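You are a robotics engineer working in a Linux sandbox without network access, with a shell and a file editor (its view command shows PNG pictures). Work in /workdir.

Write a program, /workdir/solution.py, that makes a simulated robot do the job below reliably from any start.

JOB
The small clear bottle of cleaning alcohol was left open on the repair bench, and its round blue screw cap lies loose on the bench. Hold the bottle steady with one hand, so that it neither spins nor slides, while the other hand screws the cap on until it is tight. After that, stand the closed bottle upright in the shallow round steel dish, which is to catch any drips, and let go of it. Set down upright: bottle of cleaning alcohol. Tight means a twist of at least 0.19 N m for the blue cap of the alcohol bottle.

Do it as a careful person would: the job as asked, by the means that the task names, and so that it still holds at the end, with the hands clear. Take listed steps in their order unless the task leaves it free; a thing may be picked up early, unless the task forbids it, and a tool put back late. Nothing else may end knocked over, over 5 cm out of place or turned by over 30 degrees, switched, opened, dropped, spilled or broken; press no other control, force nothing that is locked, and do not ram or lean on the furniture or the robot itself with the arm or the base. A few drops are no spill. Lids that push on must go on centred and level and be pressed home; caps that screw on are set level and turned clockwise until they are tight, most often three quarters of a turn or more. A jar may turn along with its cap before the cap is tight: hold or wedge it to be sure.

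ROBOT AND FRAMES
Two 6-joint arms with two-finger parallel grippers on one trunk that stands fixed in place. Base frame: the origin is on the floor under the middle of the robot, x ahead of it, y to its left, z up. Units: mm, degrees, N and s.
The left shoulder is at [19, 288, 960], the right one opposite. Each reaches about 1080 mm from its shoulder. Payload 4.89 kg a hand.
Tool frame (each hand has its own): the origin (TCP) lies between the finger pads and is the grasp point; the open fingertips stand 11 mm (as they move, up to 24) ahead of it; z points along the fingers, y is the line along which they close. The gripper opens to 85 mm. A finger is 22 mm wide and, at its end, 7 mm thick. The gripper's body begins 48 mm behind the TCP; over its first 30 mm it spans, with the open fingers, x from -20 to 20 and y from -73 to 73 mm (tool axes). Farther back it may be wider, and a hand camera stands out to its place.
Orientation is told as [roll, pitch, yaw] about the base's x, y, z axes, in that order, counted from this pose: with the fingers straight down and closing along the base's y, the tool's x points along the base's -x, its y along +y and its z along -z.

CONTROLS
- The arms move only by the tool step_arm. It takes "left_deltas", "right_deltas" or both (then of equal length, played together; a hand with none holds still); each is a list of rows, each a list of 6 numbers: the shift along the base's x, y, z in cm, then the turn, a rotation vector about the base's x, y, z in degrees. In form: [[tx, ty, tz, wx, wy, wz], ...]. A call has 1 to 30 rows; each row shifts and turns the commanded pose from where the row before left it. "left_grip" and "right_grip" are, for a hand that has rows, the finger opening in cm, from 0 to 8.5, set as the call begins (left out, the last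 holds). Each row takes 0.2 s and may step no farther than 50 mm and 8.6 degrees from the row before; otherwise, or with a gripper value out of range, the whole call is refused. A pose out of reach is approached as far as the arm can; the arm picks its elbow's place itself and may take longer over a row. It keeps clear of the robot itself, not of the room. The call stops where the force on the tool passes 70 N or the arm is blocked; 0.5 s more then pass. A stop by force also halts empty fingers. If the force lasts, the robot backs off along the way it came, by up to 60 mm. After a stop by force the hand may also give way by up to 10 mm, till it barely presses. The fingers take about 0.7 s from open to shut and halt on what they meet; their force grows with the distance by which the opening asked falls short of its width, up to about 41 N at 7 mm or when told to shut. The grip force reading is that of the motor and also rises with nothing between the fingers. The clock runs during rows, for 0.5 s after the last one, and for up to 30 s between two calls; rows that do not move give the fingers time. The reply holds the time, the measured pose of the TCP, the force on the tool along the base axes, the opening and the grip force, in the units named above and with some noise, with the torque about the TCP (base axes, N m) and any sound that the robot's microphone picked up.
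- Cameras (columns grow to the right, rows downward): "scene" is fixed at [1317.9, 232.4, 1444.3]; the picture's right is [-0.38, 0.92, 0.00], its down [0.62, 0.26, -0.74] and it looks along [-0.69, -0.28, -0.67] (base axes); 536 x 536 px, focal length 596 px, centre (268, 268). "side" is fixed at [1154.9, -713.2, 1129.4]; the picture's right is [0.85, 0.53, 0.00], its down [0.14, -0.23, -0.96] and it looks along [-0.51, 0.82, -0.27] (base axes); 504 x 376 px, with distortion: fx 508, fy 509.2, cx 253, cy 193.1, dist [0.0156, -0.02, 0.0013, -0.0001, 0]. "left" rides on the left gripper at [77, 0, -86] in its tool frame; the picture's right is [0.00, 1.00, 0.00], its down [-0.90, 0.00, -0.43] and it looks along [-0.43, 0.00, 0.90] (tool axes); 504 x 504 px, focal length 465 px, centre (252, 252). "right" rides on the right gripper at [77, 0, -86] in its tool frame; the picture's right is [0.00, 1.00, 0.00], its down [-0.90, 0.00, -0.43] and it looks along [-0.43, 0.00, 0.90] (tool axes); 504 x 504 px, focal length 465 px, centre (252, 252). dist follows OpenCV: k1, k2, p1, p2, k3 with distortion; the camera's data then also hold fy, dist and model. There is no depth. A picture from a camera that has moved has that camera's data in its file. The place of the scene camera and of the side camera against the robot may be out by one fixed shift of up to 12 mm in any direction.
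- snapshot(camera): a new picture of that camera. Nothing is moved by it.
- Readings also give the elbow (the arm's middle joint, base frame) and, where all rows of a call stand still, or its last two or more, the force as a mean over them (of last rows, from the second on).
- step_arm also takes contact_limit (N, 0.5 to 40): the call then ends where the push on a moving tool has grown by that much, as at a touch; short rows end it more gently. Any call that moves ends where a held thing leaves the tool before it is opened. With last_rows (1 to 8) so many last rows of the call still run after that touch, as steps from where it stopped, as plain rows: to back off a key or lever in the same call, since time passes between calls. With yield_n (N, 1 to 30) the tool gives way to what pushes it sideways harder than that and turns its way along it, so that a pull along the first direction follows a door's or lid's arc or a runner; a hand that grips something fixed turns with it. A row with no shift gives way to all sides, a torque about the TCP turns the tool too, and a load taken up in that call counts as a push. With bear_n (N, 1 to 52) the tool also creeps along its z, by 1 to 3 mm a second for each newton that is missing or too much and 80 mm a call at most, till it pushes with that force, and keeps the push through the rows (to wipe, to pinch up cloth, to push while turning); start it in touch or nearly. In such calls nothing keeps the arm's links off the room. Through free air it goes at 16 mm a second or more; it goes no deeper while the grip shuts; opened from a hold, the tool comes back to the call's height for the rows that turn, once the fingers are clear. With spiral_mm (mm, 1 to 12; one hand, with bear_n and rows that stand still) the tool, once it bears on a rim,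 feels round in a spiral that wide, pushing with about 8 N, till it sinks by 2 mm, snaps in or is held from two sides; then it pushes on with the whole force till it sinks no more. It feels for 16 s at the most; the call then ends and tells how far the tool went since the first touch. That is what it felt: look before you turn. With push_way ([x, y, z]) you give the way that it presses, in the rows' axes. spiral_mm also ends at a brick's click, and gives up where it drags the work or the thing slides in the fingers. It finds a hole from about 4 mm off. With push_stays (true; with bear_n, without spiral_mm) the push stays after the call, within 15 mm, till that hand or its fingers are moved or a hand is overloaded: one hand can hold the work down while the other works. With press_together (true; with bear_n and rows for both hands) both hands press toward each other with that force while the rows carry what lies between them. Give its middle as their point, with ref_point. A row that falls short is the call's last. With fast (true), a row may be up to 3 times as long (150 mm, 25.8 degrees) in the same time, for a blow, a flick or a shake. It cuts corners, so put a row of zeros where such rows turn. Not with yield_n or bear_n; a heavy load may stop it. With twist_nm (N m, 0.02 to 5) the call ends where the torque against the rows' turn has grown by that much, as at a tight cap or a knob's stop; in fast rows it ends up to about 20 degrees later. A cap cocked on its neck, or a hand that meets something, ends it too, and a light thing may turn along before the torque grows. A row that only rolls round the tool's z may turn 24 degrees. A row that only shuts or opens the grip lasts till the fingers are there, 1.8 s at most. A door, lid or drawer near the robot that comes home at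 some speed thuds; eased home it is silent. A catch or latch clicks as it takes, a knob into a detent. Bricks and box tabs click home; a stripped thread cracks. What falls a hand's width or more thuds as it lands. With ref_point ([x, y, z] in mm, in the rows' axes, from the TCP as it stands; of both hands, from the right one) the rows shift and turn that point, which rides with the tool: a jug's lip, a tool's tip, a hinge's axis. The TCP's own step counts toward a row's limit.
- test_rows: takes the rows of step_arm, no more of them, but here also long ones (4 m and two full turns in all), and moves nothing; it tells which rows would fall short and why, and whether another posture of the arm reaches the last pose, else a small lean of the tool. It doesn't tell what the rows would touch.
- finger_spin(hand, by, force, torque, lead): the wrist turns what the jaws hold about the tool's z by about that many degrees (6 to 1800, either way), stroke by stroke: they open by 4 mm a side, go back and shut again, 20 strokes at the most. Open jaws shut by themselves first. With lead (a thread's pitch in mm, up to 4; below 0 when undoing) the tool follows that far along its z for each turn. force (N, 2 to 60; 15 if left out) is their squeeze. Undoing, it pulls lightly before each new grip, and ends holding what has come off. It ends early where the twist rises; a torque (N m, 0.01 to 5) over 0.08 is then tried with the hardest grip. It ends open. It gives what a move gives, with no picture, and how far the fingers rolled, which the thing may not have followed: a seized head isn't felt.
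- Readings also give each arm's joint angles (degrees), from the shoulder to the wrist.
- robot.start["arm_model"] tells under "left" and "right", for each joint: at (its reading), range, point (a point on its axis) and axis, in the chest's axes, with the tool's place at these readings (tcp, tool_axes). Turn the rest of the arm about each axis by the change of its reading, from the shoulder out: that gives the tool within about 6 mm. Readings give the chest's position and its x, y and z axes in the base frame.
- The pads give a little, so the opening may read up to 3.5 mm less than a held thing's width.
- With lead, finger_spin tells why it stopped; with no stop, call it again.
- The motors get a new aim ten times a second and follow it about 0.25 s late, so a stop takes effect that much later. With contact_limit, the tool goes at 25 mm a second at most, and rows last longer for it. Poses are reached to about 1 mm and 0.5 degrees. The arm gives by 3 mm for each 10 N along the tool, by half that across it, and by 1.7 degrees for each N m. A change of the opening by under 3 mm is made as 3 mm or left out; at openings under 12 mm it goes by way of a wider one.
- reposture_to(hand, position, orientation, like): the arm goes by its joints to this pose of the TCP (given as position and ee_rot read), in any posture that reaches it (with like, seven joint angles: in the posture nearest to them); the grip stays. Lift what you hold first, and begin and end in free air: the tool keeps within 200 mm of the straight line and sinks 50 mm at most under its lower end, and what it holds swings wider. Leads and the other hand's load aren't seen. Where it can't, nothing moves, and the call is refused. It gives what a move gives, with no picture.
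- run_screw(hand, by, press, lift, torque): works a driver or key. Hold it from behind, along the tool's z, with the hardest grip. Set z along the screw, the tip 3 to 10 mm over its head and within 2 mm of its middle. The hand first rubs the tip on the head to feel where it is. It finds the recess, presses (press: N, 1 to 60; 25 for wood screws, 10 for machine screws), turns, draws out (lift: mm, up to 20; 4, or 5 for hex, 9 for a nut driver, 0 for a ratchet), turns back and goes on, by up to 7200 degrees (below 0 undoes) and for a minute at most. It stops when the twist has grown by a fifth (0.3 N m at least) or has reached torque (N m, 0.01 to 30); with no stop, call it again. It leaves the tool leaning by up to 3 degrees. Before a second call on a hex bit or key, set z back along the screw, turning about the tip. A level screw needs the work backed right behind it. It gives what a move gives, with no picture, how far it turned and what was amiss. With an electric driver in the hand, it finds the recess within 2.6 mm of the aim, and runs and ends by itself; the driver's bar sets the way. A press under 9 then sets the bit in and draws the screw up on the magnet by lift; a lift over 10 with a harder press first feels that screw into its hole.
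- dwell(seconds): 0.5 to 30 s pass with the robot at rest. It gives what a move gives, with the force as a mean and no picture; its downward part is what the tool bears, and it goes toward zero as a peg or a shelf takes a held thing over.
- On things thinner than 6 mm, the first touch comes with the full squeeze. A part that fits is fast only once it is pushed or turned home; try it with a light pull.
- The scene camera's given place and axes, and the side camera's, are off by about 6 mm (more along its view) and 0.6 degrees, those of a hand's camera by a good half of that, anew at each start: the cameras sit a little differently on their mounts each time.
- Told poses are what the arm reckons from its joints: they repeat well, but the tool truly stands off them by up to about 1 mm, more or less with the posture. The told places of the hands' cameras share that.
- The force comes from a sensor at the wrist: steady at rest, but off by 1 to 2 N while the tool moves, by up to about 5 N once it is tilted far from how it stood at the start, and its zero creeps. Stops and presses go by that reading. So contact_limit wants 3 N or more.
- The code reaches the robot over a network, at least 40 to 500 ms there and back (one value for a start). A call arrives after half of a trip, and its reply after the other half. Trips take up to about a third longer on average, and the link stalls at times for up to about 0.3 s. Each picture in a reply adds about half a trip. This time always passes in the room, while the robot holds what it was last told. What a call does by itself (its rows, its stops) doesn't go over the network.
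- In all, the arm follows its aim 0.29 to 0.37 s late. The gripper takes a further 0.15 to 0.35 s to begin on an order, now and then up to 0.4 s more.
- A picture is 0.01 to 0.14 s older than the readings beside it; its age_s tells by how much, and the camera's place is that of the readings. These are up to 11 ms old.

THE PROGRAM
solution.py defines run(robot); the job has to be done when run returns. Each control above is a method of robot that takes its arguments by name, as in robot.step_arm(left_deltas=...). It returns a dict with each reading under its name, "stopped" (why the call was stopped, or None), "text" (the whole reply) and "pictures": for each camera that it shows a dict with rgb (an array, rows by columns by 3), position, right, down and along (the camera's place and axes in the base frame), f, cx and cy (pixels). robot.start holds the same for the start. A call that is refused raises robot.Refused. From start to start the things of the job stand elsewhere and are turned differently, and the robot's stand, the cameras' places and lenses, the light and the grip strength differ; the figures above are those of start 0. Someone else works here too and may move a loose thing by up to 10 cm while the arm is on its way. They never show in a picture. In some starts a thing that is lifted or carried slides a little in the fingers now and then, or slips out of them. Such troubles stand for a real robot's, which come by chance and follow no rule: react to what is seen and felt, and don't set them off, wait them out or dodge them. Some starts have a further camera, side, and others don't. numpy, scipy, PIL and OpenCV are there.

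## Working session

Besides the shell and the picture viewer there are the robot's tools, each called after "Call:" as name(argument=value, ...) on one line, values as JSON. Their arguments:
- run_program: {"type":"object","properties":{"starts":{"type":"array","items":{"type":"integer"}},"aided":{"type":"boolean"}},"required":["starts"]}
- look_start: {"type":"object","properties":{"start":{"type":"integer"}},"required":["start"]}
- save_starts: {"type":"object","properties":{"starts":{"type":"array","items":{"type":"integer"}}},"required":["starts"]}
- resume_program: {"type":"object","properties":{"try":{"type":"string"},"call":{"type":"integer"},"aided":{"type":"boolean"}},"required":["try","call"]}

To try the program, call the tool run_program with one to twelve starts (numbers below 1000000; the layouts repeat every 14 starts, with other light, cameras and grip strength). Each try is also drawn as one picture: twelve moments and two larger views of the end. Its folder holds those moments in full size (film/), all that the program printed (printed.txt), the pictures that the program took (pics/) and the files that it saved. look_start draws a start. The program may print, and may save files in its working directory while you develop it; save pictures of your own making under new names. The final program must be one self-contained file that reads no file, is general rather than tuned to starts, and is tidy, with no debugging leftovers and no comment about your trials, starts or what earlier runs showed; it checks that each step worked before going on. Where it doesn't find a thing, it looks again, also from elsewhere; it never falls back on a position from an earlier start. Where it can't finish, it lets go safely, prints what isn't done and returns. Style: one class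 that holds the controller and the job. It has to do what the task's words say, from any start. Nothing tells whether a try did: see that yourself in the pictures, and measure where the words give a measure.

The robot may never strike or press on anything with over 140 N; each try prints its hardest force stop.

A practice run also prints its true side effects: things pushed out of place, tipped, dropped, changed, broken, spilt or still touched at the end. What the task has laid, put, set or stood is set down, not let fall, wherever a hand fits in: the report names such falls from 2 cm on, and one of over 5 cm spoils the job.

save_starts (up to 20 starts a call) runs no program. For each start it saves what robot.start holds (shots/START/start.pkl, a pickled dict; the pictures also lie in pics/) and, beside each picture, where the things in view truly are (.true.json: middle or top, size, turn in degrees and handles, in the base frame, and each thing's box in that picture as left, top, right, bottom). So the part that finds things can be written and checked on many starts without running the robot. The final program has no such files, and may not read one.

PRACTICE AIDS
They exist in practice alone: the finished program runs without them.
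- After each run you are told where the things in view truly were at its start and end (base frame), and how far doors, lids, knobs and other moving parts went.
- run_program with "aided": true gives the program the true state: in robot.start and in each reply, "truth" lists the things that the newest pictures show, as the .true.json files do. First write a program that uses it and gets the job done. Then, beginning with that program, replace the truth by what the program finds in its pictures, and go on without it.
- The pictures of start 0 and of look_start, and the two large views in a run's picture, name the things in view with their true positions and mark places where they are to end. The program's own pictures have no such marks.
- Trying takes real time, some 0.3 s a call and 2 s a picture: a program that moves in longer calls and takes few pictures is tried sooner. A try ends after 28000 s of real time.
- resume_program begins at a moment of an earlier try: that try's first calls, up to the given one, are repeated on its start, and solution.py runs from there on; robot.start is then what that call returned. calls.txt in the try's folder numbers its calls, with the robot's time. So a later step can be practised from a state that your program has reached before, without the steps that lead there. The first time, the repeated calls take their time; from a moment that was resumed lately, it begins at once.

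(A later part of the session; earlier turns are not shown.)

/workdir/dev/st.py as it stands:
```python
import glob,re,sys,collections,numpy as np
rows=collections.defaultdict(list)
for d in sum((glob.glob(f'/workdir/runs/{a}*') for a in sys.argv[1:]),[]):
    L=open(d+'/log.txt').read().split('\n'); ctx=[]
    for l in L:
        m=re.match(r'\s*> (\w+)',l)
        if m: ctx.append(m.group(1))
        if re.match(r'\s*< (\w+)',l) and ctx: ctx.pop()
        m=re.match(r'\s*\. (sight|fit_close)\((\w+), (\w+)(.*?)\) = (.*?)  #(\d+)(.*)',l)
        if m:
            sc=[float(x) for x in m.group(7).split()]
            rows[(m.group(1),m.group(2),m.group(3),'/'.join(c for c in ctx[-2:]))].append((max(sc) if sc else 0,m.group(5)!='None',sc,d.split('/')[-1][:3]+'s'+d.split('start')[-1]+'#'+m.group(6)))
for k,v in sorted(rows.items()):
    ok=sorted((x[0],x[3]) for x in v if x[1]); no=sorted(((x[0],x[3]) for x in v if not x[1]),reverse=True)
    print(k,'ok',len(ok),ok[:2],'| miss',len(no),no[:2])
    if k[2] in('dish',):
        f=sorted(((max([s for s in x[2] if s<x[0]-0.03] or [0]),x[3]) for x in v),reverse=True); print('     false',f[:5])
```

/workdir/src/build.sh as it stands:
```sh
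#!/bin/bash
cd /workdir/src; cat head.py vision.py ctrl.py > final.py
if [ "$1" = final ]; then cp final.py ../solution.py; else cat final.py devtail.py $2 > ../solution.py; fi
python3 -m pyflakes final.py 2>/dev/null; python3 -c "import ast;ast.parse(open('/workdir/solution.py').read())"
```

Call:
run_program(starts=[3], aided=true)

```text
start 3: the program ran to its end; ended at 238 s after 131 calls; force stops 0; side effects: none; picture: runs/022_start3/film.png
truly, at the start (base frame, mm): bottle of cleaning alcohol middle [737.0, 147.0, 810.0], turned -65.0 degrees; steel screw dish middle [940.0, 76.0, 772.0], turned -22.0 degrees; blue cap of the alcohol bottle middle [670.0, -42.0, 766.0], turned -90.0 degrees; white cotton wipe middle [644.0, -193.0, 760.0], its own corners [[608.0, -154.0, 760.0], [609.0, -225.0, 760.0], [679.0, -232.0, 760.0], [678.0, -161.0, 760.0]], 100% lying open; white diffuser plate middle [935.0, 393.0, 761.0], turned 0.0 degrees; brown power board middle [810.0, -142.0, 773.0], turned -82.0 degrees
truly, at the end (base frame, mm): bottle of cleaning alcohol middle [908.0, 109.0, 814.0], turned -71.0 degrees; steel screw dish middle [905.0, 106.0, 772.0], turned -20.0 degrees; blue cap of the alcohol bottle middle [908.0, 109.0, 860.0], turned 30.0 degrees; brown power board middle [810.0, -142.0, 773.0], turned -82.0 degrees; white diffuser plate middle [935.0, 393.0, 761.0], turned 0.0 degrees; glass rinsing cup middle [980.0, -142.0, 785.0], turned -90.0 degrees; white cotton wipe middle [644.0, -193.0, 760.0], its own corners [[608.0, -154.0, 760.0], [609.0, -225.0, 760.0], [679.0, -232.0, 760.0], [678.0, -161.0, 760.0]], 100% lying open; small drawer marked FUSES middle [1188.0, -28.0, 911.0], slid to 0.0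 (shut 0.0, open 110.0); small drawer marked CAPS 400V middle [1188.0, -28.0, 855.0], slid to 0.0 (shut 0.0, open 110.0); small drawer marked SPACERS middle [1188.0, -140.0, 855.0], slid to 0.0 (shut 0.0, open 110.0); small drawer marked SCREWS middle [1188.0, -28.0, 799.0], slid to 0.0 (shut 0.0, open 110.0)
truly, parts that move: top drawer of the chest slides from 0 (shut) to 380 (open) mm: 0 at the start, 0 to 0 on the way, 0 at the end; small drawer marked CAPS 400V slides from 0 (shut) to 110 (open) mm: 0 at the start, 0 to 0 on the way, 0 at the end; small drawer marked SCREWS slides from 0 (shut) to 110 (open) mm: 0 at the start, 0 to 0 on the way, 0 at the end; small drawer marked SPACERS slides from 0 (shut) to 110 (open) mm: 0 at the start, 0 to 0 on the way, 0 at the end; small drawer marked CLIPS slides from 0 (shut) to 110 (open) mm: 0 at the start, 0 to 0 on the way, 0 at the end; small drawer marked DUDS slides from 0 (shut) to 110 (open) mm: 0 at the start, 0 to 0 on the way, 0 at the end; small drawer marked CAPS 35V slides from 0 (shut) to 110 (open) mm: 0 at the start, 0 to 0 on the way, 0 at the end; small drawer marked FUSES slides from 0 (shut) to 110 (open) mm: 0 at the start, 0 to 0 on the way, 0 at the end
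layout 1 {'bot': ([681.0, 16.0], 0), 'ste': ([905.0, 106.0], 0), 'blu': ([670.0, -42.0], 0)}
Done: the cap is tight and the bottle stands in the dish.
```

```bash
cd /workdir/src; ./build.sh dev
```

```text
(no output)
```

Call:
run_program(starts=[54,55,56,57,58,59,60,61,62,63,64,65])

```text
start 54: the program ran to its end; ended at 117 s after 79 calls; force stops 0; side effects: none; picture: runs/023_start54/film.png
truly, at the start (base frame, mm): bottle of cleaning alcohol middle [789.0, -8.0, 810.0], turned -48.0 degrees; steel screw dish middle [950.0, -48.0, 772.0], turned 73.0 degrees; white cotton wipe middle [694.0, -243.0, 760.0], its own corners [[658.0, -204.0, 760.0], [659.0, -275.0, 760.0], [729.0, -282.0, 760.0], [728.0, -211.0, 760.0]], 100% lying open; blue cap of the alcohol bottle middle [765.0, -130.0, 766.0], turned -90.0 degrees; white diffuser plate middle [1030.0, 305.0, 761.0], turned 0.0 degrees
truly, at the end (base frame, mm): bottle of cleaning alcohol middle [949.0, -49.0, 814.0], turned -52.0 degrees; steel screw dish middle [950.0, -48.0, 772.0], turned 73.0 degrees; blue cap of the alcohol bottle middle [949.0, -49.0, 860.0], turned 0.0 degrees; brown power board middle [905.0, -230.0, 773.0], turned -82.0 degrees; white cotton wipe middle [694.0, -243.0, 760.0], its own corners [[658.0, -204.0, 760.0], [659.0, -275.0, 760.0], [729.0, -282.0, 760.0], [728.0, -211.0, 760.0]], 100% lying open; glass rinsing cup middle [1075.0, -230.0, 785.0], turned -90.0 degrees; white diffuser plate middle [1030.0, 305.0, 761.0], turned 0.0 degrees; brown capacitor middle [1222.0, -78.0, 853.0], turned 0.0 degrees; small drawer marked CAPS 400V middle [1238.0, -78.0, 855.0], slid to 0.0 (shut 0.0, open 110.0); small drawer marked SCREWS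 middle [1238.0, -78.0, 799.0], slid to 0.0 (shut 0.0, open 110.0); small drawer marked LENSES middle [1238.0, -190.0, 911.0], slid to 0.0 (shut 0.0, open 110.0); small drawer marked FUSES middle [1238.0, -78.0, 911.0], slid to 0.0 (shut 0.0, open 110.0); small drawer marked SPACERS middle [1238.0, -190.0, 855.0], slid to 0.0 (shut 0.0, open 110.0); small drawer marked DUDS middle [1238.0, -302.0, 855.0], slid to 0.0 (shut 0.0, open 110.0)
truly, parts that move: small drawer marked FUSES slides from 0 (shut) to 110 (open) mm: 0 at the start, 0 to 0 on the way, 0 at the end; small drawer marked SPACERS slides from 0 (shut) to 110 (open) mm: 0 at the start, 0 to 0 on the way, 0 at the end; small drawer marked DUDS slides from 0 (shut) to 110 (open) mm: 0 at the start, 0 to 0 on the way, 0 at the end; small drawer marked CAPS 400V slides from 0 (shut) to 110 (open) mm: 0 at the start, 0 to 0 on the way, 0 at the end; small drawer marked SCREWS slides from 0 (shut) to 110 (open) mm: 0 at the start, 0 to 0 on the way, 0 at the end; small drawer marked CLIPS slides from 0 (shut) to 110 (open) mm: 0 at the start, 0 to 0 on the way, 0 at the end; small drawer marked CAPS 35V slides from 0 (shut) to 110 (open) mm: 0 at the start, 0 to 0 on the way, 0 at the end; small drawer marked LENSES slides from 0 (shut) to 110 (open) mm: 0 at the start, 0 to 0 on the way, 0 at the end
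Done: the cap is tight and the bottle stands in the dish.

start 55: the program ran to its end; ended at 148 s after 103 calls; force stops 0; side effects: none; picture: runs/023_start55/film.png
truly, at the start (base frame, mm): bottle of cleaning alcohol middle [675.0, 24.0, 810.0], turned 25.0 degrees; steel screw dish middle [869.0, 48.0, 772.0], turned 68.0 degrees; white cotton wipe middle [644.0, -193.0, 760.0], its own corners [[608.0, -154.0, 760.0], [609.0, -225.0, 760.0], [679.0, -232.0, 760.0], [678.0, -161.0, 760.0]], 100% lying open; blue cap of the alcohol bottle middle [646.0, -80.0, 766.0], turned -90.0 degrees; brown power board middle [786.0, -180.0, 773.0], turned -82.0 degrees; white diffuser plate middle [911.0, 355.0, 761.0], turned 0.0 degrees
truly, at the end (base frame, mm): bottle of cleaning alcohol middle [870.0, 47.0, 814.0], turned 33.0 degrees; steel screw dish middle [869.0, 48.0, 772.0], turned 68.0 degrees; blue cap of the alcohol bottle middle [870.0, 47.0, 860.0], turned 41.0 degrees; brown power board middle [786.0, -180.0, 773.0], turned -82.0 degrees; white diffuser plate middle [911.0, 355.0, 761.0], turned 0.0 degrees; white cotton wipe middle [644.0, -193.0, 760.0], its own corners [[608.0, -154.0, 760.0], [609.0, -225.0, 760.0], [679.0, -232.0, 760.0], [678.0, -161.0, 760.0]], 100% lying open; glass rinsing cup middle [956.0, -180.0, 785.0], turned -90.0 degrees
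truly, parts that move: small drawer marked LENSES slides from 0 (shut) to 110 (open) mm: 0 at the start, 0 to 0 on the way, 0 at the end; small drawer marked CAPS 400V slides from 0 (shut) to 110 (open) mm: 0 at the start, 0 to 0 on the way, 0 at the end; small drawer marked SCREWS slides from 0 (shut) to 110 (open) mm: 0 at the start, 0 to 0 on the way, 0 at the end; small drawer marked FUSES slides from 0 (shut) to 110 (open) mm: 0 at the start, 0 to 0 on the way, 0 at the end; small drawer marked SPACERS slides from 0 (shut) to 110 (open) mm: 0 at the start, 0 to 0 on the way, 0 at the end; small drawer marked CLIPS slides from 0 (shut) to 110 (open) mm: 0 at the start, 0 to 0 on the way, 0 at the end; small drawer marked DUDS slides from 0 (shut) to 110 (open) mm: 0 at the start, 0 to 0 on the way, 0 at the end; small drawer marked CAPS 35V slides from 0 (shut) to 110 (open) mm: 0 at the start, 0 to 0 on the way, 0 at the end
Done: the cap is tight and the bottle stands in the dish.

start 56: the program ran to its end; ended at 124 s after 81 calls; force stops 0; side effects: none; picture: runs/023_start56/film.png
truly, at the start (base frame, mm): bottle of cleaning alcohol middle [828.0, -79.0, 810.0], turned 68.0 degrees; steel screw dish middle [992.0, 13.0, 772.0], turned 59.0 degrees; white cotton wipe middle [644.0, -243.0, 760.0], its own corners [[608.0, -204.0, 760.0], [609.0, -275.0, 760.0], [679.0, -282.0, 760.0], [678.0, -211.0, 760.0]], 100% lying open; blue cap of the alcohol bottle middle [760.0, -130.0, 766.0], turned -90.0 degrees
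truly, at the end (base frame, mm): bottle of cleaning alcohol middle [995.0, 14.0, 814.0], turned 102.0 degrees; steel screw dish middle [992.0, 13.0, 772.0], turned 59.0 degrees; blue cap of the alcohol bottle middle [995.0, 14.0, 860.0], turned 102.0 degrees; brown power board middle [900.0, -230.0, 773.0], turned -82.0 degrees; white diffuser plate middle [1025.0, 305.0, 761.0], turned 0.0 degrees; small drawer marked RESISTORS middle [1188.0, -78.0, 967.0], slid to 0.0 (shut 0.0, open 110.0); glass rinsing cup middle [1070.0, -230.0, 785.0], turned -90.0 degrees; small drawer marked LENSES middle [1188.0, -190.0, 911.0], slid to 0.0 (shut 0.0, open 110.0); brown capacitor middle [1172.0, -78.0, 853.0], turned 0.0 degrees; small drawer marked FUSES middle [1188.0, -78.0, 911.0], slid to 0.0 (shut 0.0, open 110.0); small drawer marked CAPS 400V middle [1188.0, -78.0, 855.0], slid to 0.0 (shut 0.0, open 110.0); small drawer marked SCREWS middle [1188.0, -78.0, 799.0], slid to 0.0 (shut 0.0, open 110.0); small drawer marked SALVAGE middle [1188.0, -302.0, 967.0], slid to 0.0 (shut 0.0, open 110.0); small drawer marked SPACERS middle [1188.0, -190.0, 855.0], slid to 0.0 (shut 0.0, open 110.0); small drawer marked CELLS middle [1188.0, -302.0, 911.0], slid to 0.0 (shut 0.0, open 110.0); small parts cabinet middle [1195.0, -190.0, 884.0], turned -90.0 degrees
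truly, parts that move: small drawer marked SCREWS slides from 0 (shut) to 110 (open) mm: 0 at the start, 0 to 0 on the way, 0 at the end; small drawer marked CAPS 400V slides from 0 (shut) to 110 (open) mm: 0 at the start, 0 to 0 on the way, 0 at the end; small drawer marked FUSES slides from 0 (shut) to 110 (open) mm: 0 at the start, 0 to 0 on the way, 0 at the end; small drawer marked CLIPS slides from 0 (shut) to 110 (open) mm: 0 at the start, 0 to 0 on the way, 0 at the end; small drawer marked SPACERS slides from 0 (shut) to 110 (open) mm: 0 at the start, 0 to 0 on the way, 0 at the end; small drawer marked LENSES slides from 0 (shut) to 110 (open) mm: 0 at the start, 0 to 0 on the way, 0 at the end; small drawer marked CAPS 35V slides from 0 (shut) to 110 (open) mm: 0 at the start, 0 to 0 on the way, 0 at the end; small drawer marked DUDS slides from 0 (shut) to 110 (open) mm: 0 at the start, 0 to 0 on the way, 0 at the end
Done: the cap is tight and the bottle stands in the dish.

start 57: the program ran to its end; ended at 116 s after 82 calls; force stops 0; side effects: none; picture: runs/023_start57/film.png
truly, at the start (base frame, mm): bottle of cleaning alcohol middle [723.0, -55.0, 810.0], turned 10.0 degrees; steel screw dish middle [957.0, -70.0, 772.0], turned 68.0 degrees; white cotton wipe middle [644.0, -243.0, 760.0], its own corners [[608.0, -204.0, 760.0], [609.0, -275.0, 760.0], [679.0, -282.0, 760.0], [678.0, -211.0, 760.0]], 100% lying open; blue cap of the alcohol bottle middle [670.0, -162.0, 766.0], turned -90.0 degrees; brown power board middle [810.0, -262.0, 773.0], turned -82.0 degrees; white diffuser plate middle [935.0, 273.0, 761.0], turned 0.0 degrees; glass rinsing cup middle [980.0, -262.0, 785.0], turned -90.0 degrees
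truly, at the end (base frame, mm): bottle of cleaning alcohol middle [959.0, -69.0, 814.0], turned 21.0 degrees; steel screw dish middle [957.0, -70.0, 772.0], turned 68.0 degrees; blue cap of the alcohol bottle middle [959.0, -69.0, 860.0], turned 39.0 degrees; brown power board middle [810.0, -262.0, 773.0], turned -82.0 degrees; glass rinsing cup middle [980.0, -262.0, 785.0], turned -90.0 degrees; white diffuser plate middle [935.0, 273.0, 761.0], turned 0.0 degrees; white cotton wipe middle [644.0, -243.0, 760.0], its own corners [[608.0, -204.0, 760.0], [609.0, -275.0, 760.0], [679.0, -282.0, 760.0], [678.0, -211.0, 760.0]], 100% lying open; brown capacitor middle [1172.0, -78.0, 853.0], turned 0.0 degrees; small drawer marked CAPS 400V middle [1188.0, -78.0, 855.0], slid to 0.0 (shut 0.0, open 110.0); small drawer marked FEET middle [1188.0, -190.0, 967.0], slid to 0.0 (shut 0.0, open 110.0); small drawer marked SCREWS middle [1188.0, -78.0, 799.0], slid to 0.0 (shut 0.0, open 110.0); small drawer marked FUSES middle [1188.0, -78.0, 911.0], slid to 0.0 (shut 0.0, open 110.0); small drawer marked SALVAGE middle [1188.0, -302.0, 967.0], slid to 0.0 (shut 0.0, open 110.0); small drawer marked LENSES middle [1188.0, -190.0, 911.0], slid to 0.0 (shut 0.0, open 110.0); small drawer marked RESISTORS middle [1188.0, -78.0, 967.0], slid to 0.0 (shut 0.0, open 110.0); small drawer marked CELLS middle [1188.0, -302.0, 911.0], slid to 0.0 (shut 0.0, open 110.0)
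truly, parts that move: small drawer marked FEET slides from 0 (shut) to 110 (open) mm: 0 at the start, 0 to 0 on the way, 0 at the end; small drawer marked SALVAGE slides from 0 (shut) to 110 (open) mm: 0 at the start, 0 to 0 on the way, 0 at the end; small drawer marked LENSES slides from 0 (shut) to 110 (open) mm: 0 at the start, 0 to 0 on the way, 0 at the end; small drawer marked CELLS slides from 0 (shut) to 110 (open) mm: 0 at the start, 0 to 0 on the way, 0 at the end; small drawer marked RESISTORS slides from 0 (shut) to 110 (open) mm: 0 at the start, 0 to 0 on the way, 0 at the end; small drawer marked SPACERS slides from 0 (shut) to 110 (open) mm: 0 at the start, 0 to 0 on the way, 0 at the end; small drawer marked FUSES slides from 0 (shut) to 110 (open) mm: 0 at the start, 0 to 0 on the way, 0 at the end; small drawer marked DUDS slides from 0 (shut) to 110 (open) mm: 0 at the start, 0 to 0 on the way, 0 at the end
Done: the cap is tight and the bottle stands in the dish.

start 58: the program ran to its end; ended at 193 s after 103 calls; force stops 0; side effects: none; picture: runs/023_start58/film.png
truly, at the start (base frame, mm): bottle of cleaning alcohol middle [920.0, -41.0, 810.0], turned 40.0 degrees; steel screw dish middle [1020.0, 83.0, 772.0], turned -23.0 degrees; white cotton wipe middle [644.0, -193.0, 760.0], its own corners [[608.0, -154.0, 760.0], [609.0, -225.0, 760.0], [679.0, -232.0, 760.0], [678.0, -161.0, 760.0]], 100% lying open; blue cap of the alcohol bottle middle [756.0, -80.0, 766.0], turned -90.0 degrees
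truly, at the end (base frame, mm): bottle of cleaning alcohol middle [1021.0, 83.0, 814.0], turned 85.0 degrees; steel screw dish middle [1020.0, 83.0, 772.0], turned -23.0 degrees; blue cap of the alcohol bottle middle [1021.0, 83.0, 860.0], turned 116.0 degrees; white diffuser plate middle [1021.0, 355.0, 761.0], turned 0.0 degrees; brown power board middle [896.0, -180.0, 773.0], turned -82.0 degrees; brown capacitor middle [1172.0, -28.0, 853.0], turned 0.0 degrees; small drawer marked RESISTORS middle [1188.0, -28.0, 967.0], slid to 0.0 (shut 0.0, open 110.0); small drawer marked CAPS 400V middle [1188.0, -28.0, 855.0], slid to 0.0 (shut 0.0, open 110.0); small drawer marked SCREWS middle [1188.0, -28.0, 799.0], slid to 0.0 (shut 0.0, open 110.0); glass rinsing cup middle [1066.0, -180.0, 785.0], turned -90.0 degrees; small drawer marked FUSES middle [1188.0, -28.0, 911.0], slid to 0.0 (shut 0.0, open 110.0); small drawer marked LENSES middle [1188.0, -140.0, 911.0], slid to 0.0 (shut 0.0, open 110.0); small drawer marked SPACERS middle [1188.0, -140.0, 855.0], slid to 0.0 (shut 0.0, open 110.0); small parts cabinet middle [1195.0, -140.0, 884.0], turned -90.0 degrees; white cotton wipe middle [644.0, -193.0, 760.0], its own corners [[608.0, -154.0, 760.0], [609.0, -225.0, 760.0], [679.0, -232.0, 760.0], [678.0, -161.0, 760.0]], 100% lying open; small drawer marked CLIPS middle [1188.0, -140.0, 799.0], slid to 0.0 (shut 0.0, open 110.0)
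truly, parts that move: small drawer marked FUSES slides from 0 (shut) to 110 (open) mm: 0 at the start, 0 to 0 on the way, 0 at the end; small drawer marked RESISTORS slides from 0 (shut) to 110 (open) mm: 0 at the start, 0 to 0 on the way, 0 at the end; small drawer marked CAPS 400V slides from 0 (shut) to 110 (open) mm: 0 at the start, 0 to 0 on the way, 0 at the end; small drawer marked SCREWS slides from 0 (shut) to 110 (open) mm: 0 at the start, 0 to 0 on the way, 0 at the end; small drawer marked LENSES slides from 0 (shut) to 110 (open) mm: 0 at the start, 0 to 0 on the way, 0 at the end; small drawer marked SPACERS slides from 0 (shut) to 110 (open) mm: 0 at the start, 0 to 0 on the way, 0 at the end; small drawer marked CLIPS slides from 0 (shut) to 110 (open) mm: 0 at the start, 0 to 0 on the way, 0 at the end; small drawer marked CAPS 35V slides from 0 (shut) to 110 (open) mm: 0 at the start, 0 to 0 on the way, 0 at the end
Done: the cap is tight and the bottle stands in the dish.

start 59: the program ran to its end; ended at 124 s after 79 calls; force stops 0; side effects: none; picture: runs/023_start59/film.png
truly, at the start (base frame, mm): bottle of cleaning alcohol middle [737.0, 147.0, 810.0], turned -65.0 degrees; steel screw dish middle [940.0, 76.0, 772.0], turned -22.0 degrees; white cotton wipe middle [644.0, -193.0, 760.0], its own corners [[608.0, -154.0, 760.0], [609.0, -225.0, 760.0], [679.0, -232.0, 760.0], [678.0, -161.0, 760.0]], 100% lying open; brown power board middle [810.0, -142.0, 773.0], turned -82.0 degrees; blue cap of the alcohol bottle middle [670.0, -42.0, 766.0], turned -90.0 degrees; glass rinsing cup middle [980.0, -142.0, 785.0], turned -90.0 degrees; white diffuser plate middle [935.0, 393.0, 761.0], turned 0.0 degrees
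truly, at the end (base frame, mm): bottle of cleaning alcohol middle [942.0, 79.0, 814.0], turned -64.0 degrees; steel screw dish middle [940.0, 76.0, 772.0], turned -22.0 degrees; blue cap of the alcohol bottle middle [942.0, 79.0, 860.0], turned 9.0 degrees; brown power board middle [810.0, -142.0, 773.0], turned -82.0 degrees; glass rinsing cup middle [980.0, -142.0, 785.0], turned -90.0 degrees; white diffuser plate middle [935.0, 393.0, 761.0], turned 0.0 degrees; white cotton wipe middle [644.0, -193.0, 760.0], its own corners [[608.0, -154.0, 760.0], [609.0, -225.0, 760.0], [679.0, -232.0, 760.0], [678.0, -161.0, 760.0]], 100% lying open; small drawer marked RESISTORS middle [1188.0, -28.0, 967.0], slid to 0.0 (shut 0.0, open 110.0); small drawer marked FEET middle [1188.0, -140.0, 967.0], slid to 0.0 (shut 0.0, open 110.0); small drawer marked FUSES middle [1188.0, -28.0, 911.0], slid to 0.0 (shut 0.0, open 110.0); small drawer marked LENSES middle [1188.0, -140.0, 911.0], slid to 0.0 (shut 0.0, open 110.0); small drawer marked CAPS 400V middle [1188.0, -28.0, 855.0], slid to 0.0 (shut 0.0, open 110.0); small drawer marked SCREWS middle [1188.0, -28.0, 799.0], slid to 0.0 (shut 0.0, open 110.0); small drawer marked SALVAGE middle [1188.0, -252.0, 967.0], slid to 0.0 (shut 0.0, open 110.0); small drawer marked SPACERS middle [1188.0, -140.0, 855.0], slid to 0.0 (shut 0.0, open 110.0); small drawer marked CELLS middle [1188.0, -252.0, 911.0], slid to 0.0 (shut 0.0, open 110.0)
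truly, parts that move: top drawer of the chest slides from 0 (shut) to 380 (open) mm: 0 at the start, 0 to 0 on the way, 0 at the end; small drawer marked RESISTORS slides from 0 (shut) to 110 (open) mm: 0 at the start, 0 to 0 on the way, 0 at the end; small drawer marked FEET slides from 0 (shut) to 110 (open) mm: 0 at the start, 0 to 0 on the way, 0 at the end; small drawer marked FUSES slides from 0 (shut) to 110 (open) mm: 0 at the start, 0 to 0 on the way, 0 at the end; small drawer marked LENSES slides from 0 (shut) to 110 (open) mm: 0 at the start, 0 to 0 on the way, 0 at the end; small drawer marked SALVAGE slides from 0 (shut) to 110 (open) mm: 0 at the start, 0 to 0 on the way, 0 at the end; small drawer marked CAPS 400V slides from 0 (shut) to 110 (open) mm: 0 at the start, 0 to 0 on the way, 0 at the end; small drawer marked SPACERS slides from 0 (shut) to 110 (open) mm: 0 at the start, 0 to 0 on the way, 0 at the end
Done: the cap is tight and the bottle stands in the dish.

start 60: the program ran to its end; ended at 135 s after 87 calls; force stops 0; side effects: none; picture: runs/023_start60/film.png
truly, at the start (base frame, mm): bottle of cleaning alcohol middle [676.0, 75.0, 810.0], turned 59.0 degrees; steel screw dish middle [974.0, 104.0, 772.0], turned 68.0 degrees; white cotton wipe middle [594.0, -143.0, 760.0], its own corners [[558.0, -104.0, 760.0], [559.0, -175.0, 760.0], [629.0, -182.0, 760.0], [628.0, -111.0, 760.0]], 100% lying open; brown power board middle [728.0, -130.0, 773.0], turned -82.0 degrees; blue cap of the alcohol bottle middle [588.0, -30.0, 766.0], turned -90.0 degrees; white diffuser plate middle [853.0, 405.0, 761.0], turned 0.0 degrees; glass rinsing cup middle [898.0, -130.0, 785.0], turned -90.0 degrees
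truly, at the end (base frame, mm): bottle of cleaning alcohol middle [974.0, 106.0, 814.0], turned 69.0 degrees; steel screw dish middle [974.0, 104.0, 772.0], turned 68.0 degrees; blue cap of the alcohol bottle middle [974.0, 106.0, 860.0], turned 58.0 degrees; white diffuser plate middle [853.0, 405.0, 761.0], turned 0.0 degrees; glass rinsing cup middle [898.0, -130.0, 785.0], turned -90.0 degrees; small drawer marked RESISTORS middle [1138.0, 22.0, 967.0], slid to 0.0 (shut 0.0, open 110.0); brown capacitor middle [1122.0, 22.0, 853.0], turned 0.0 degrees; small drawer marked LENSES middle [1138.0, -90.0, 911.0], slid to 0.0 (shut 0.0, open 110.0); intact glass fuse middle [1128.0, 22.0, 903.0], turned 0.0 degrees; small drawer marked CAPS 400V middle [1138.0, 22.0, 855.0], slid to 0.0 (shut 0.0, open 110.0); small drawer marked FUSES middle [1138.0, 22.0, 911.0], slid to 0.0 (shut 0.0, open 110.0); brown power board middle [728.0, -130.0, 773.0], turned -82.0 degrees; small drawer marked SCREWS middle [1138.0, 22.0, 799.0], slid to 0.0 (shut 0.0, open 110.0); small drawer marked SPACERS middle [1138.0, -90.0, 855.0], slid to 0.0 (shut 0.0, open 110.0); small parts cabinet middle [1145.0, -90.0, 884.0], turned -90.0 degrees; small drawer marked CLIPS middle [1138.0, -90.0, 799.0], slid to 0.0 (shut 0.0, open 110.0)
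truly, parts that move: small drawer marked RESISTORS slides from 0 (shut) to 110 (open) mm: 0 at the start, 0 to 0 on the way, 0 at the end; small drawer marked FUSES slides from 0 (shut) to 110 (open) mm: 0 at the start, 0 to 0 on the way, 0 at the end; small drawer marked CAPS 400V slides from 0 (shut) to 110 (open) mm: 0 at the start, 0 to 0 on the way, 0 at the end; small drawer marked CLIPS slides from 0 (shut) to 110 (open) mm: 0 at the start, 0 to 0 on the way, 0 at the end; small drawer marked SCREWS slides from 0 (shut) to 110 (open) mm: 0 at the start, 0 to 0 on the way, 0 at the end; small drawer marked CAPS 35V slides from 0 (shut) to 110 (open) mm: 0 at the start, 0 to 0 on the way, 0 at the end; small drawer marked LENSES slides from 0 (shut) to 110 (open) mm: 0 at the start, 0 to 0 on the way, 0 at the end; small drawer marked SPACERS slides from 0 (shut) to 110 (open) mm: 0 at the start, 0 to 0 on the way, 0 at the end
Done: the cap is tight and the bottle stands in the dish.

start 61: the program ran to its end; ended at 124 s after 83 calls; force stops 0; side effects: none; picture: runs/023_start61/film.png
truly, at the start (base frame, mm): bottle of cleaning alcohol middle [688.0, 134.0, 810.0], turned -85.0 degrees; steel screw dish middle [875.0, 107.0, 772.0], turned 17.0 degrees; white cotton wipe middle [644.0, -143.0, 760.0], its own corners [[608.0, -104.0, 760.0], [609.0, -175.0, 760.0], [679.0, -182.0, 760.0], [678.0, -111.0, 760.0]], 100% lying open; brown power board middle [810.0, -98.0, 773.0], turned -82.0 degrees; blue cap of the alcohol bottle middle [670.0, 2.0, 766.0], turned -90.0 degrees; glass rinsing cup middle [980.0, -98.0, 785.0], turned -90.0 degrees
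truly, at the end (base frame, mm): bottle of cleaning alcohol middle [877.0, 110.0, 814.0], turned -81.0 degrees; steel screw dish middle [875.0, 107.0, 772.0], turned 17.0 degrees; blue cap of the alcohol bottle middle [877.0, 110.0, 860.0], turned 5.0 degrees; brown power board middle [810.0, -98.0, 773.0], turned -82.0 degrees; white cotton wipe middle [644.0, -143.0, 760.0], its own corners [[608.0, -104.0, 760.0], [609.0, -175.0, 760.0], [679.0, -182.0, 760.0], [678.0, -111.0, 760.0]], 100% lying open; glass rinsing cup middle [980.0, -98.0, 785.0], turned -90.0 degrees; white diffuser plate middle [935.0, 437.0, 761.0], turned 0.0 degrees; small drawer marked FEET middle [1188.0, -90.0, 967.0], slid to 0.0 (shut 0.0, open 110.0); small drawer marked RESISTORS middle [1188.0, 22.0, 967.0], slid to 0.0 (shut 0.0, open 110.0); small drawer marked FUSES middle [1188.0, 22.0, 911.0], slid to 0.0 (shut 0.0, open 110.0)
truly, parts that move: small drawer marked FEET slides from 0 (shut) to 110 (open) mm: 0 at the start, 0 to 0 on the way, 0 at the end; small drawer marked RESISTORS slides from 0 (shut) to 110 (open) mm: 0 at the start, 0 to 0 on the way, 0 at the end; small drawer marked FUSES slides from 0 (shut) to 110 (open) mm: 0 at the start, 0 to 0 on the way, 0 at the end; small drawer marked CAPS 400V slides from 0 (shut) to 110 (open) mm: 0 at the start, 0 to 0 on the way, 0 at the end; small drawer marked SCREWS slides from 0 (shut) to 110 (open) mm: 0 at the start, 0 to 0 on the way, 0 at the end; small drawer marked SPACERS slides from 0 (shut) to 110 (open) mm: 0 at the start, 0 to 0 on the way, 0 at the end; small drawer marked CLIPS slides from 0 (shut) to 110 (open) mm: 0 at the start, 0 to 0 on the way, 0 at the end; small drawer marked DUDS slides from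 0 (shut) to 110 (open) mm: 0 at the start, 0 to 0 on the way, 0 at the end
Done: the cap is tight and the bottle stands in the dish.

start 62: the program ran to its end; ended at 116 s after 84 calls; force stops 0; side effects: none; picture: runs/023_start62/film.png
truly, at the start (base frame, mm): bottle of cleaning alcohol middle [716.0, 16.0, 810.0], turned -157.0 degrees; steel screw dish middle [930.0, 19.0, 772.0], turned 72.0 degrees; white cotton wipe middle [644.0, -193.0, 760.0], its own corners [[608.0, -154.0, 760.0], [609.0, -225.0, 760.0], [680.0, -232.0, 760.0], [678.0, -161.0, 760.0]], 100% lying open; blue cap of the alcohol bottle middle [638.0, -80.0, 766.0], turned -90.0 degrees; white diffuser plate middle [903.0, 355.0, 761.0], turned 0.0 degrees; brown power board middle [778.0, -180.0, 773.0], turned -82.0 degrees
truly, at the end (base frame, mm): bottle of cleaning alcohol middle [931.0, 19.0, 814.0], turned -151.0 degrees; steel screw dish middle [930.0, 19.0, 772.0], turned 72.0 degrees; blue cap of the alcohol bottle middle [931.0, 19.0, 860.0], turned 54.0 degrees; brown power board middle [778.0, -180.0, 773.0], turned -82.0 degrees; glass rinsing cup middle [948.0, -180.0, 785.0], turned -90.0 degrees; white diffuser plate middle [903.0, 355.0, 761.0], turned 0.0 degrees; white cotton wipe middle [644.0, -193.0, 760.0], its own corners [[608.0, -154.0, 760.0], [609.0, -225.0, 760.0], [680.0, -232.0, 760.0], [678.0, -161.0, 760.0]], 100% lying open; brown capacitor middle [1164.0, 0.0, 853.0], turned 0.0 degrees; small drawer marked FEET middle [1188.0, -140.0, 967.0], slid to 0.0 (shut 0.0, open 110.0); brown capacitor middle [1172.0, -28.0, 853.0], turned 0.0 degrees; small drawer marked CAPS 400V middle [1188.0, -28.0, 855.0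], slid to 0.0 (shut 0.0, open 110.0); small drawer marked SCREWS middle [1188.0, -28.0, 799.0], slid to 0.0 (shut 0.0, open 110.0); small drawer marked LENSES middle [1188.0, -140.0, 911.0], slid to 0.0 (shut 0.0, open 110.0); small drawer marked FUSES middle [1188.0, -28.0, 911.0], slid to 0.0 (shut 0.0, open 110.0); small drawer marked SPACERS middle [1188.0, -140.0, 855.0], slid to 0.0 (shut 0.0, open 110.0); small drawer marked DUDS middle [1188.0, -252.0, 855.0], slid to 0.0 (shut 0.0, open 110.0)
truly, parts that move: small drawer marked FEET slides from 0 (shut) to 110 (open) mm: 0 at the start, 0 to 0 on the way, 0 at the end; small drawer marked LENSES slides from 0 (shut) to 110 (open) mm: 0 at the start, 0 to 0 on the way, 0 at the end; small drawer marked SPACERS slides from 0 (shut) to 110 (open) mm: 0 at the start, 0 to 0 on the way, 0 at the end; small drawer marked CAPS 400V slides from 0 (shut) to 110 (open) mm: 0 at the start, 0 to 0 on the way, 0 at the end; small drawer marked CLIPS slides from 0 (shut) to 110 (open) mm: 0 at the start, 0 to 0 on the way, 0 at the end; small drawer marked FUSES slides from 0 (shut) to 110 (open) mm: 0 at the start, 0 to 0 on the way, 0 at the end; small drawer marked DUDS slides from 0 (shut) to 110 (open) mm: 0 at the start, 0 to 0 on the way, 0 at the end; small drawer marked SCREWS slides from 0 (shut) to 110 (open) mm: 0 at the start, 0 to 0 on the way, 0 at the end
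Done: the cap is tight and the bottle stands in the dish.

start 63: the program ran to its end; ended at 119 s after 84 calls; force stops 0; side effects: none; picture: runs/023_start63/film.png
truly, at the start (base frame, mm): bottle of cleaning alcohol middle [740.0, 139.0, 810.0], turned 120.0 degrees; steel screw dish middle [979.0, 94.0, 772.0], turned 69.0 degrees; white cotton wipe middle [644.0, -143.0, 760.0], its own corners [[608.0, -104.0, 760.0], [609.0, -175.0, 760.0], [679.0, -182.0, 760.0], [678.0, -111.0, 760.0]], 100% lying open; blue cap of the alcohol bottle middle [670.0, 39.0, 766.0], turned -90.0 degrees; white diffuser plate middle [935.0, 474.0, 761.0], turned 0.0 degrees; brown power board middle [810.0, -61.0, 773.0], turned -82.0 degrees
truly, at the end (base frame, mm): bottle of cleaning alcohol middle [981.0, 96.0, 814.0], turned 126.0 degrees; steel screw dish middle [979.0, 94.0, 772.0], turned 69.0 degrees; blue cap of the alcohol bottle middle [981.0, 96.0, 860.0], turned 59.0 degrees; brown power board middle [810.0, -61.0, 773.0], turned -82.0 degrees; glass rinsing cup middle [980.0, -61.0, 785.0], turned -90.0 degrees; brown capacitor middle [1164.0, 50.0, 853.0], turned 0.0 degrees; brown capacitor middle [1172.0, 22.0, 853.0], turned 0.0 degrees; small drawer marked LENSES middle [1188.0, -90.0, 911.0], slid to 0.0 (shut 0.0, open 110.0); small drawer marked CAPS 400V middle [1188.0, 22.0, 855.0], slid to 0.0 (shut 0.0, open 110.0); small drawer marked SCREWS middle [1188.0, 22.0, 799.0], slid to 0.0 (shut 0.0, open 110.0); small drawer marked FUSES middle [1188.0, 22.0, 911.0], slid to 0.0 (shut 0.0, open 110.0); white diffuser plate middle [935.0, 474.0, 761.0], turned 0.0 degrees; white cotton wipe middle [644.0, -143.0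, 760.0], its own corners [[608.0, -104.0, 760.0], [609.0, -175.0, 760.0], [679.0, -182.0, 760.0], [678.0, -111.0, 760.0]], 100% lying open; small drawer marked SPACERS middle [1188.0, -90.0, 855.0], slid to 0.0 (shut 0.0, open 110.0); small parts cabinet middle [1195.0, -90.0, 884.0], turned -90.0 degrees; small drawer marked CLIPS middle [1188.0, -90.0, 799.0], slid to 0.0 (shut 0.0, open 110.0)
truly, parts that move: small drawer marked CLIPS slides from 0 (shut) to 110 (open) mm: 0 at the start, 0 to 0 on the way, 0 at the end; small drawer marked SCREWS slides from 0 (shut) to 110 (open) mm: 0 at the start, 0 to 0 on the way, 0 at the end; small drawer marked CAPS 35V slides from 0 (shut) to 110 (open) mm: 0 at the start, 0 to 0 on the way, 0 at the end; small drawer marked FUSES slides from 0 (shut) to 110 (open) mm: 0 at the start, 0 to 0 on the way, 0 at the end; small drawer marked SPACERS slides from 0 (shut) to 110 (open) mm: 0 at the start, 0 to 0 on the way, 0 at the end; small drawer marked CAPS 400V slides from 0 (shut) to 110 (open) mm: 0 at the start, 0 to 0 on the way, 0 at the end; small drawer marked DUDS slides from 0 (shut) to 110 (open) mm: 0 at the start, 0 to 0 on the way, 0 at the end; small drawer marked LENSES slides from 0 (shut) to 110 (open) mm: 0 at the start, 0 to 0 on the way, 0 at the end
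Done: the cap is tight and the bottle stands in the dish.

start 64: the program ran to its end; ended at 124 s after 82 calls; force stops 0; side effects: none; picture: runs/023_start64/film.png
truly, at the start (base frame, mm): bottle of cleaning alcohol middle [718.0, 94.0, 810.0], turned -72.0 degrees; steel screw dish middle [836.0, 53.0, 772.0], turned 79.0 degrees; white cotton wipe middle [644.0, -243.0, 760.0], its own corners [[608.0, -204.0, 760.0], [609.0, -275.0, 760.0], [679.0, -282.0, 760.0], [678.0, -211.0, 760.0]], 100% lying open; blue cap of the alcohol bottle middle [670.0, -75.0, 766.0], turned -90.0 degrees; brown power board middle [810.0, -175.0, 773.0], turned -82.0 degrees; white diffuser plate middle [935.0, 360.0, 761.0], turned 0.0 degrees; glass rinsing cup middle [980.0, -175.0, 785.0], turned -90.0 degrees
truly, at the end (base frame, mm): bottle of cleaning alcohol middle [837.0, 54.0, 814.0], turned -71.0 degrees; steel screw dish middle [836.0, 53.0, 772.0], turned 79.0 degrees; blue cap of the alcohol bottle middle [837.0, 54.0, 860.0], turned 13.0 degrees; brown power board middle [810.0, -175.0, 773.0], turned -82.0 degrees; white cotton wipe middle [644.0, -243.0, 760.0], its own corners [[608.0, -204.0, 760.0], [609.0, -275.0, 760.0], [679.0, -282.0, 760.0], [678.0, -211.0, 760.0]], 100% lying open; white diffuser plate middle [935.0, 360.0, 761.0], turned 0.0 degrees; glass rinsing cup middle [980.0, -175.0, 785.0], turned -90.0 degrees
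truly, parts that move: top drawer of the chest slides from 0 (shut) to 380 (open) mm: 0 at the start, 0 to 0 on the way, 0 at the end; small drawer marked CAPS 400V slides from 0 (shut) to 110 (open) mm: 0 at the start, 0 to 0 on the way, 0 at the end; small drawer marked SCREWS slides from 0 (shut) to 110 (open) mm: 0 at the start, 0 to 0 on the way, 0 at the end; small drawer marked FUSES slides from 0 (shut) to 110 (open) mm: 0 at the start, 0 to 0 on the way, 0 at the end; small drawer marked RESISTORS slides from 0 (shut) to 110 (open) mm: 0 at the start, 0 to 0 on the way, 0 at the end; small drawer marked SPACERS slides from 0 (shut) to 110 (open) mm: 0 at the start, 0 to 0 on the way, 0 at the end; small drawer marked CLIPS slides from 0 (shut) to 110 (open) mm: 0 at the start, 0 to 0 on the way, 0 at the end
Done: the cap is tight and the bottle stands in the dish.

start 65: the program ran to its end; ended at 134 s after 80 calls; force stops 0; side effects: none; picture: runs/023_start65/film.png
truly, at the start (base frame, mm): bottle of cleaning alcohol middle [786.0, 71.0, 810.0], turned -22.0 degrees; steel screw dish middle [1026.0, 181.0, 772.0], turned -97.0 degrees; white cotton wipe middle [694.0, -143.0, 760.0], its own corners [[658.0, -104.0, 760.0], [659.0, -175.0, 760.0], [729.0, -182.0, 760.0], [728.0, -111.0, 760.0]], 100% lying open; blue cap of the alcohol bottle middle [720.0, 29.0, 766.0], turned -90.0 degrees; brown power board middle [860.0, -71.0, 773.0], turned -82.0 degrees
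truly, at the end (base frame, mm): bottle of cleaning alcohol middle [1026.0, 178.0, 814.0], turned 28.0 degrees; steel screw dish middle [1026.0, 181.0, 772.0], turned -97.0 degrees; blue cap of the alcohol bottle middle [1026.0, 178.0, 860.0], turned 124.0 degrees; brown power board middle [860.0, -71.0, 773.0], turned -82.0 degrees; white diffuser plate middle [985.0, 464.0, 761.0], turned 0.0 degrees; glass rinsing cup middle [1030.0, -71.0, 785.0], turned -90.0 degrees; white cotton wipe middle [694.0, -143.0, 760.0], its own corners [[658.0, -104.0, 760.0], [659.0, -175.0, 760.0], [729.0, -182.0, 760.0], [728.0, -111.0, 760.0]], 100% lying open; small drawer marked CAPS 400V middle [1238.0, 22.0, 855.0], slid to 0.0 (shut 0.0, open 110.0); small drawer marked SCREWS middle [1238.0, 22.0, 799.0], slid to 0.0 (shut 0.0, open 110.0); small drawer marked FUSES middle [1238.0, 22.0, 911.0], slid to 0.0 (shut 0.0, open 110.0); small drawer marked RESISTORS middle [1238.0, 22.0, 967.0], slid to 0.0 (shut 0.0, open 110.0); small drawer marked FEET middle [1238.0, -90.0, 967.0], slid to 0.0 (shut 0.0, open 110.0)
truly, parts that move: small drawer marked RESISTORS slides from 0 (shut) to 110 (open) mm: 0 at the start, 0 to 0 on the way, 0 at the end; small drawer marked FEET slides from 0 (shut) to 110 (open) mm: 0 at the start, 0 to 0 on the way, 0 at the end; small drawer marked CAPS 400V slides from 0 (shut) to 110 (open) mm: 0 at the start, 0 to 0 on the way, 0 at the end; small drawer marked SCREWS slides from 0 (shut) to 110 (open) mm: 0 at the start, 0 to 0 on the way, 0 at the end; small drawer marked SPACERS slides from 0 (shut) to 110 (open) mm: 0 at the start, 0 to 0 on the way, 0 at the end; small drawer marked CLIPS slides from 0 (shut) to 110 (open) mm: 0 at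 the start, 0 to 0 on the way, 0 at the end; small drawer marked DUDS slides from 0 (shut) to 110 (open) mm: 0 at the start, 0 to 0 on the way, 0 at the end; small drawer marked CAPS 35V slides from 0 (shut) to 110 (open) mm: 0 at the start, 0 to 0 on the way, 0 at the end
Done: the cap is tight and the bottle stands in the dish.
```

```bash
cd /workdir/dev; python3 brief.py 023; python3 st.py 023 | tail -30; cat brief.py
```

```text
023_start54 T0.35 g39 search (miss right, cap, No2 ) S3HG pick search approach grip set screw search carry search | Done
023_start55 T0.34 g20 search S3HG pick search approach grip set screw search carry [stopped in row 9 (left hand): the held thing left the tool; the comman] search hold grip search carry search | Done
023_start56 T0.34 g24 search S3HG pick search approach grip set screw search carry search | Done
023_start57 T0.34 g41 search S3HG pick search approach grip set screw search carry search | Done
023_start58 T0.37 g36 search (miss right, cap, No2 ) S3HG pick search shift regrip grip pick search approach grip set screw search carry (miss right, dish, [94  0.36 0.36 0.22 0.26) search | Done
023_start59 T0.29 g23 search (miss right, cap, No2 ) S3HG pick search approach grip set screw search carry search | Done
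023_start60 T0.32 g28 search S3HG pick search approach grip set screw search carry search | Done
023_start61 T0.36 g25 search (miss right, cap, No2 ) S3HG pick search approach grip set screw search carry search | Done
023_start62 T0.32 g24 search (miss right, cap, No2 ) S3HG pick search approach grip set screw search carry search | Done
023_start63 T0.37 g26 search S3HG pick search approach grip set screw search carry search | Done
023_start64 T0.33 g22 search (miss right, cap, No2 ) S3HG pick search approach grip set screw search carry search | Done
023_start65 T0.36 g31 search (miss right, cap, No2 ) S3HG pick search approach grip set screw search carry (miss right, dish, [71  0.20 0.19 0.18 0.21) (miss right, dish, [74  0.38 0.38 0.21 0.21) search | Done
('fit_close', 'left', 'bottle', 'hold_bottle/grip_bottle') ok 2 [(0.67, '023s55#87'), (0.7, '023s55#85')] | miss 0 []
('fit_close', 'left', 'cap', 'close_bottle') ok 24 [(0.77, '023s64#60'), (0.8, '023s57#41')] | miss 13 [(0.58, '023s63#17'), (0.58, '023s59#18')]
('fit_close', 'left', 'cap', 'close_bottle/set_cap') ok 18 [(0.7, '023s58#59'), (0.71, '023s65#36')] | miss 0 []
('fit_close', 'left', 'cap', 'stand_in_dish/carry') ok 51 [(0.55, '023s55#69'), (0.86, '023s60#77')] | miss 1 [(0.24, '023s55#68')]
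('fit_close', 'left', 'top', 'close_bottle') ok 13 [(0.61, '023s64#19'), (0.69, '023s61#19')] | miss 0 []
('fit_close', 'left', 'top', 'hold_bottle/grip_bottle') ok 24 [(0.6, '023s64#17'), (0.62, '023s64#15')] | miss 0 []
('fit_close', 'left', 'top', 'pick_cap/shift_bottle') ok 6 [(0.68, '023s58#34'), (0.69, '023s58#32')] | miss 0 []
('fit_close', 'left', 'top', 'regrip_bottle/grip_bottle') ok 2 [(0.71, '023s58#38'), (0.72, '023s58#40')] | miss 0 []
('fit_close', 'right', 'cap', 'screw/grip_on_neck') ok 12 [(0.8, '023s59#43'), (0.82, '023s60#45')] | miss 0 []
('sight', 'left', 'bottle', 'hold_bottle') ok 36 [(0.64, '023s64#9'), (0.66, '023s65#13')] | miss 0 []
('sight', 'left', 'bottle', 'stand_in_dish/hold_bottle') ok 3 [(0.74, '023s55#83'), (0.76, '023s55#81')] | miss 0 []
('sight', 'left', 'bottle', 'survey/search') ok 12 [(0.65, '023s61#6'), (0.66, '023s56#5')] | miss 0 []
('sight', 'left', 'cap', 'survey/search') ok 7 [(0.89, '023s54#3'), (0.89, '023s58#3')] | miss 0 []
('sight', 'right', 'bottle', 'stand_in_dish/search') ok 13 [(0.67, '023s62#83'), (0.68, '023s58#102')] | miss 0 []
('sight', 'right', 'cap', 'pick_cap/approach_cap') ok 24 [(0.9, '023s55#26'), (0.9, '023s57#27')] | miss 0 []
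('sight', 'right', 'cap', 'pick_cap/search') ok 13 [(0.89, '023s55#19'), (0.89, '023s57#20')] | miss 0 []
('sight', 'right', 'cap', 'survey/search') ok 17 [(0.89, '023s65#5'), (0.9, '023s54#5')] | miss 7 [(0, '023s65#2'), (0, '023s64#2')]
('sight', 'right', 'dish', 'stand_in_dish') ok 13 [(0.51, '023s65#80'), (0.59, '023s58#103')] | miss 0 []
     false [(0.32, '023s55#76'), (0.29, '023s62#84'), (0.29, '023s54#79'), (0.28, '023s60#87'), (0.27, '023s64#82')]
('sight', 'right', 'dish', 'stand_in_dish/carry') ok 48 [(0.46, '023s57#73'), (0.46, '023s59#70')] | miss 3 [(0.38, '023s65#74'), (0.36, '023s58#94')]
     false [(0.36, '023s59#67'), (0.34, '023s63#66'), (0.34, '023s60#69'), (0.33, '023s60#72'), (0.32, '023s63#69')]
('sight', 'right', 'dish', 'stand_in_dish/search') ok 13 [(0.71, '023s65#62'), (0.77, '023s58#85')] | miss 0 []
     false [(0.33, '023s63#63'), (0.33, '023s60#66'), (0.32, '023s55#63'), (0.29, '023s54#61'), (0.27, '023s65#62')]
('sight', 'right', 'dish', 'survey/search') ok 12 [(0.6, '023s56#6'), (0.61, '023s65#7')] | miss 0 []
     false [(0.42, '023s56#6'), (0.41, '023s64#7'), (0.38, '023s58#7'), (0.35, '023s63#6'), (0.35, '023s59#7')]
import sys,glob,re,os
# brief summary of runs: brief.py 009
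for d in sorted(glob.glob(f'/workdir/runs/{sys.argv[1]}*'),key=lambda s:int(s.split('start')[-1])):
    L=open(d+'/log.txt').read().split('\n'); ev=[]
    for l in L:
        m=re.match(r'\s*> (\w+)',l)
        if m and m.group(1) not in('survey','close_bottle','stand_in_dish','grip_on_neck','bring_cap','set_bottle_down'): ev.append(m.group(1).replace('_bottle','').replace('_cap',''))
        if re.search(r'Tz \S+ \S',l) and 'changed by as much' not in l: ev.append('['+re.split(r'Tz \S+ ',l)[1][:70]+']')
        if '= None  #' in l and 'fit_close(left, cap' not in l: ev.append('(miss '+l.split('(')[1][:14]+l.split('#')[1]+')')
    tz=[float(m) for m in re.findall(r' r .* Tz (\S+)',"\n".join(L))]
    gf=[float(m) for m in re.findall(r' r .* w \S+ (\S+) F',"\n".join(L))]
    print(os.path.basename(d),f'T{max(tz):.2f} g{max(gf):.0f}',' '.join(ev).replace('search search search hold grip','S3HG'),'|',open(d+'/printed.txt').read().strip()[:4])
```

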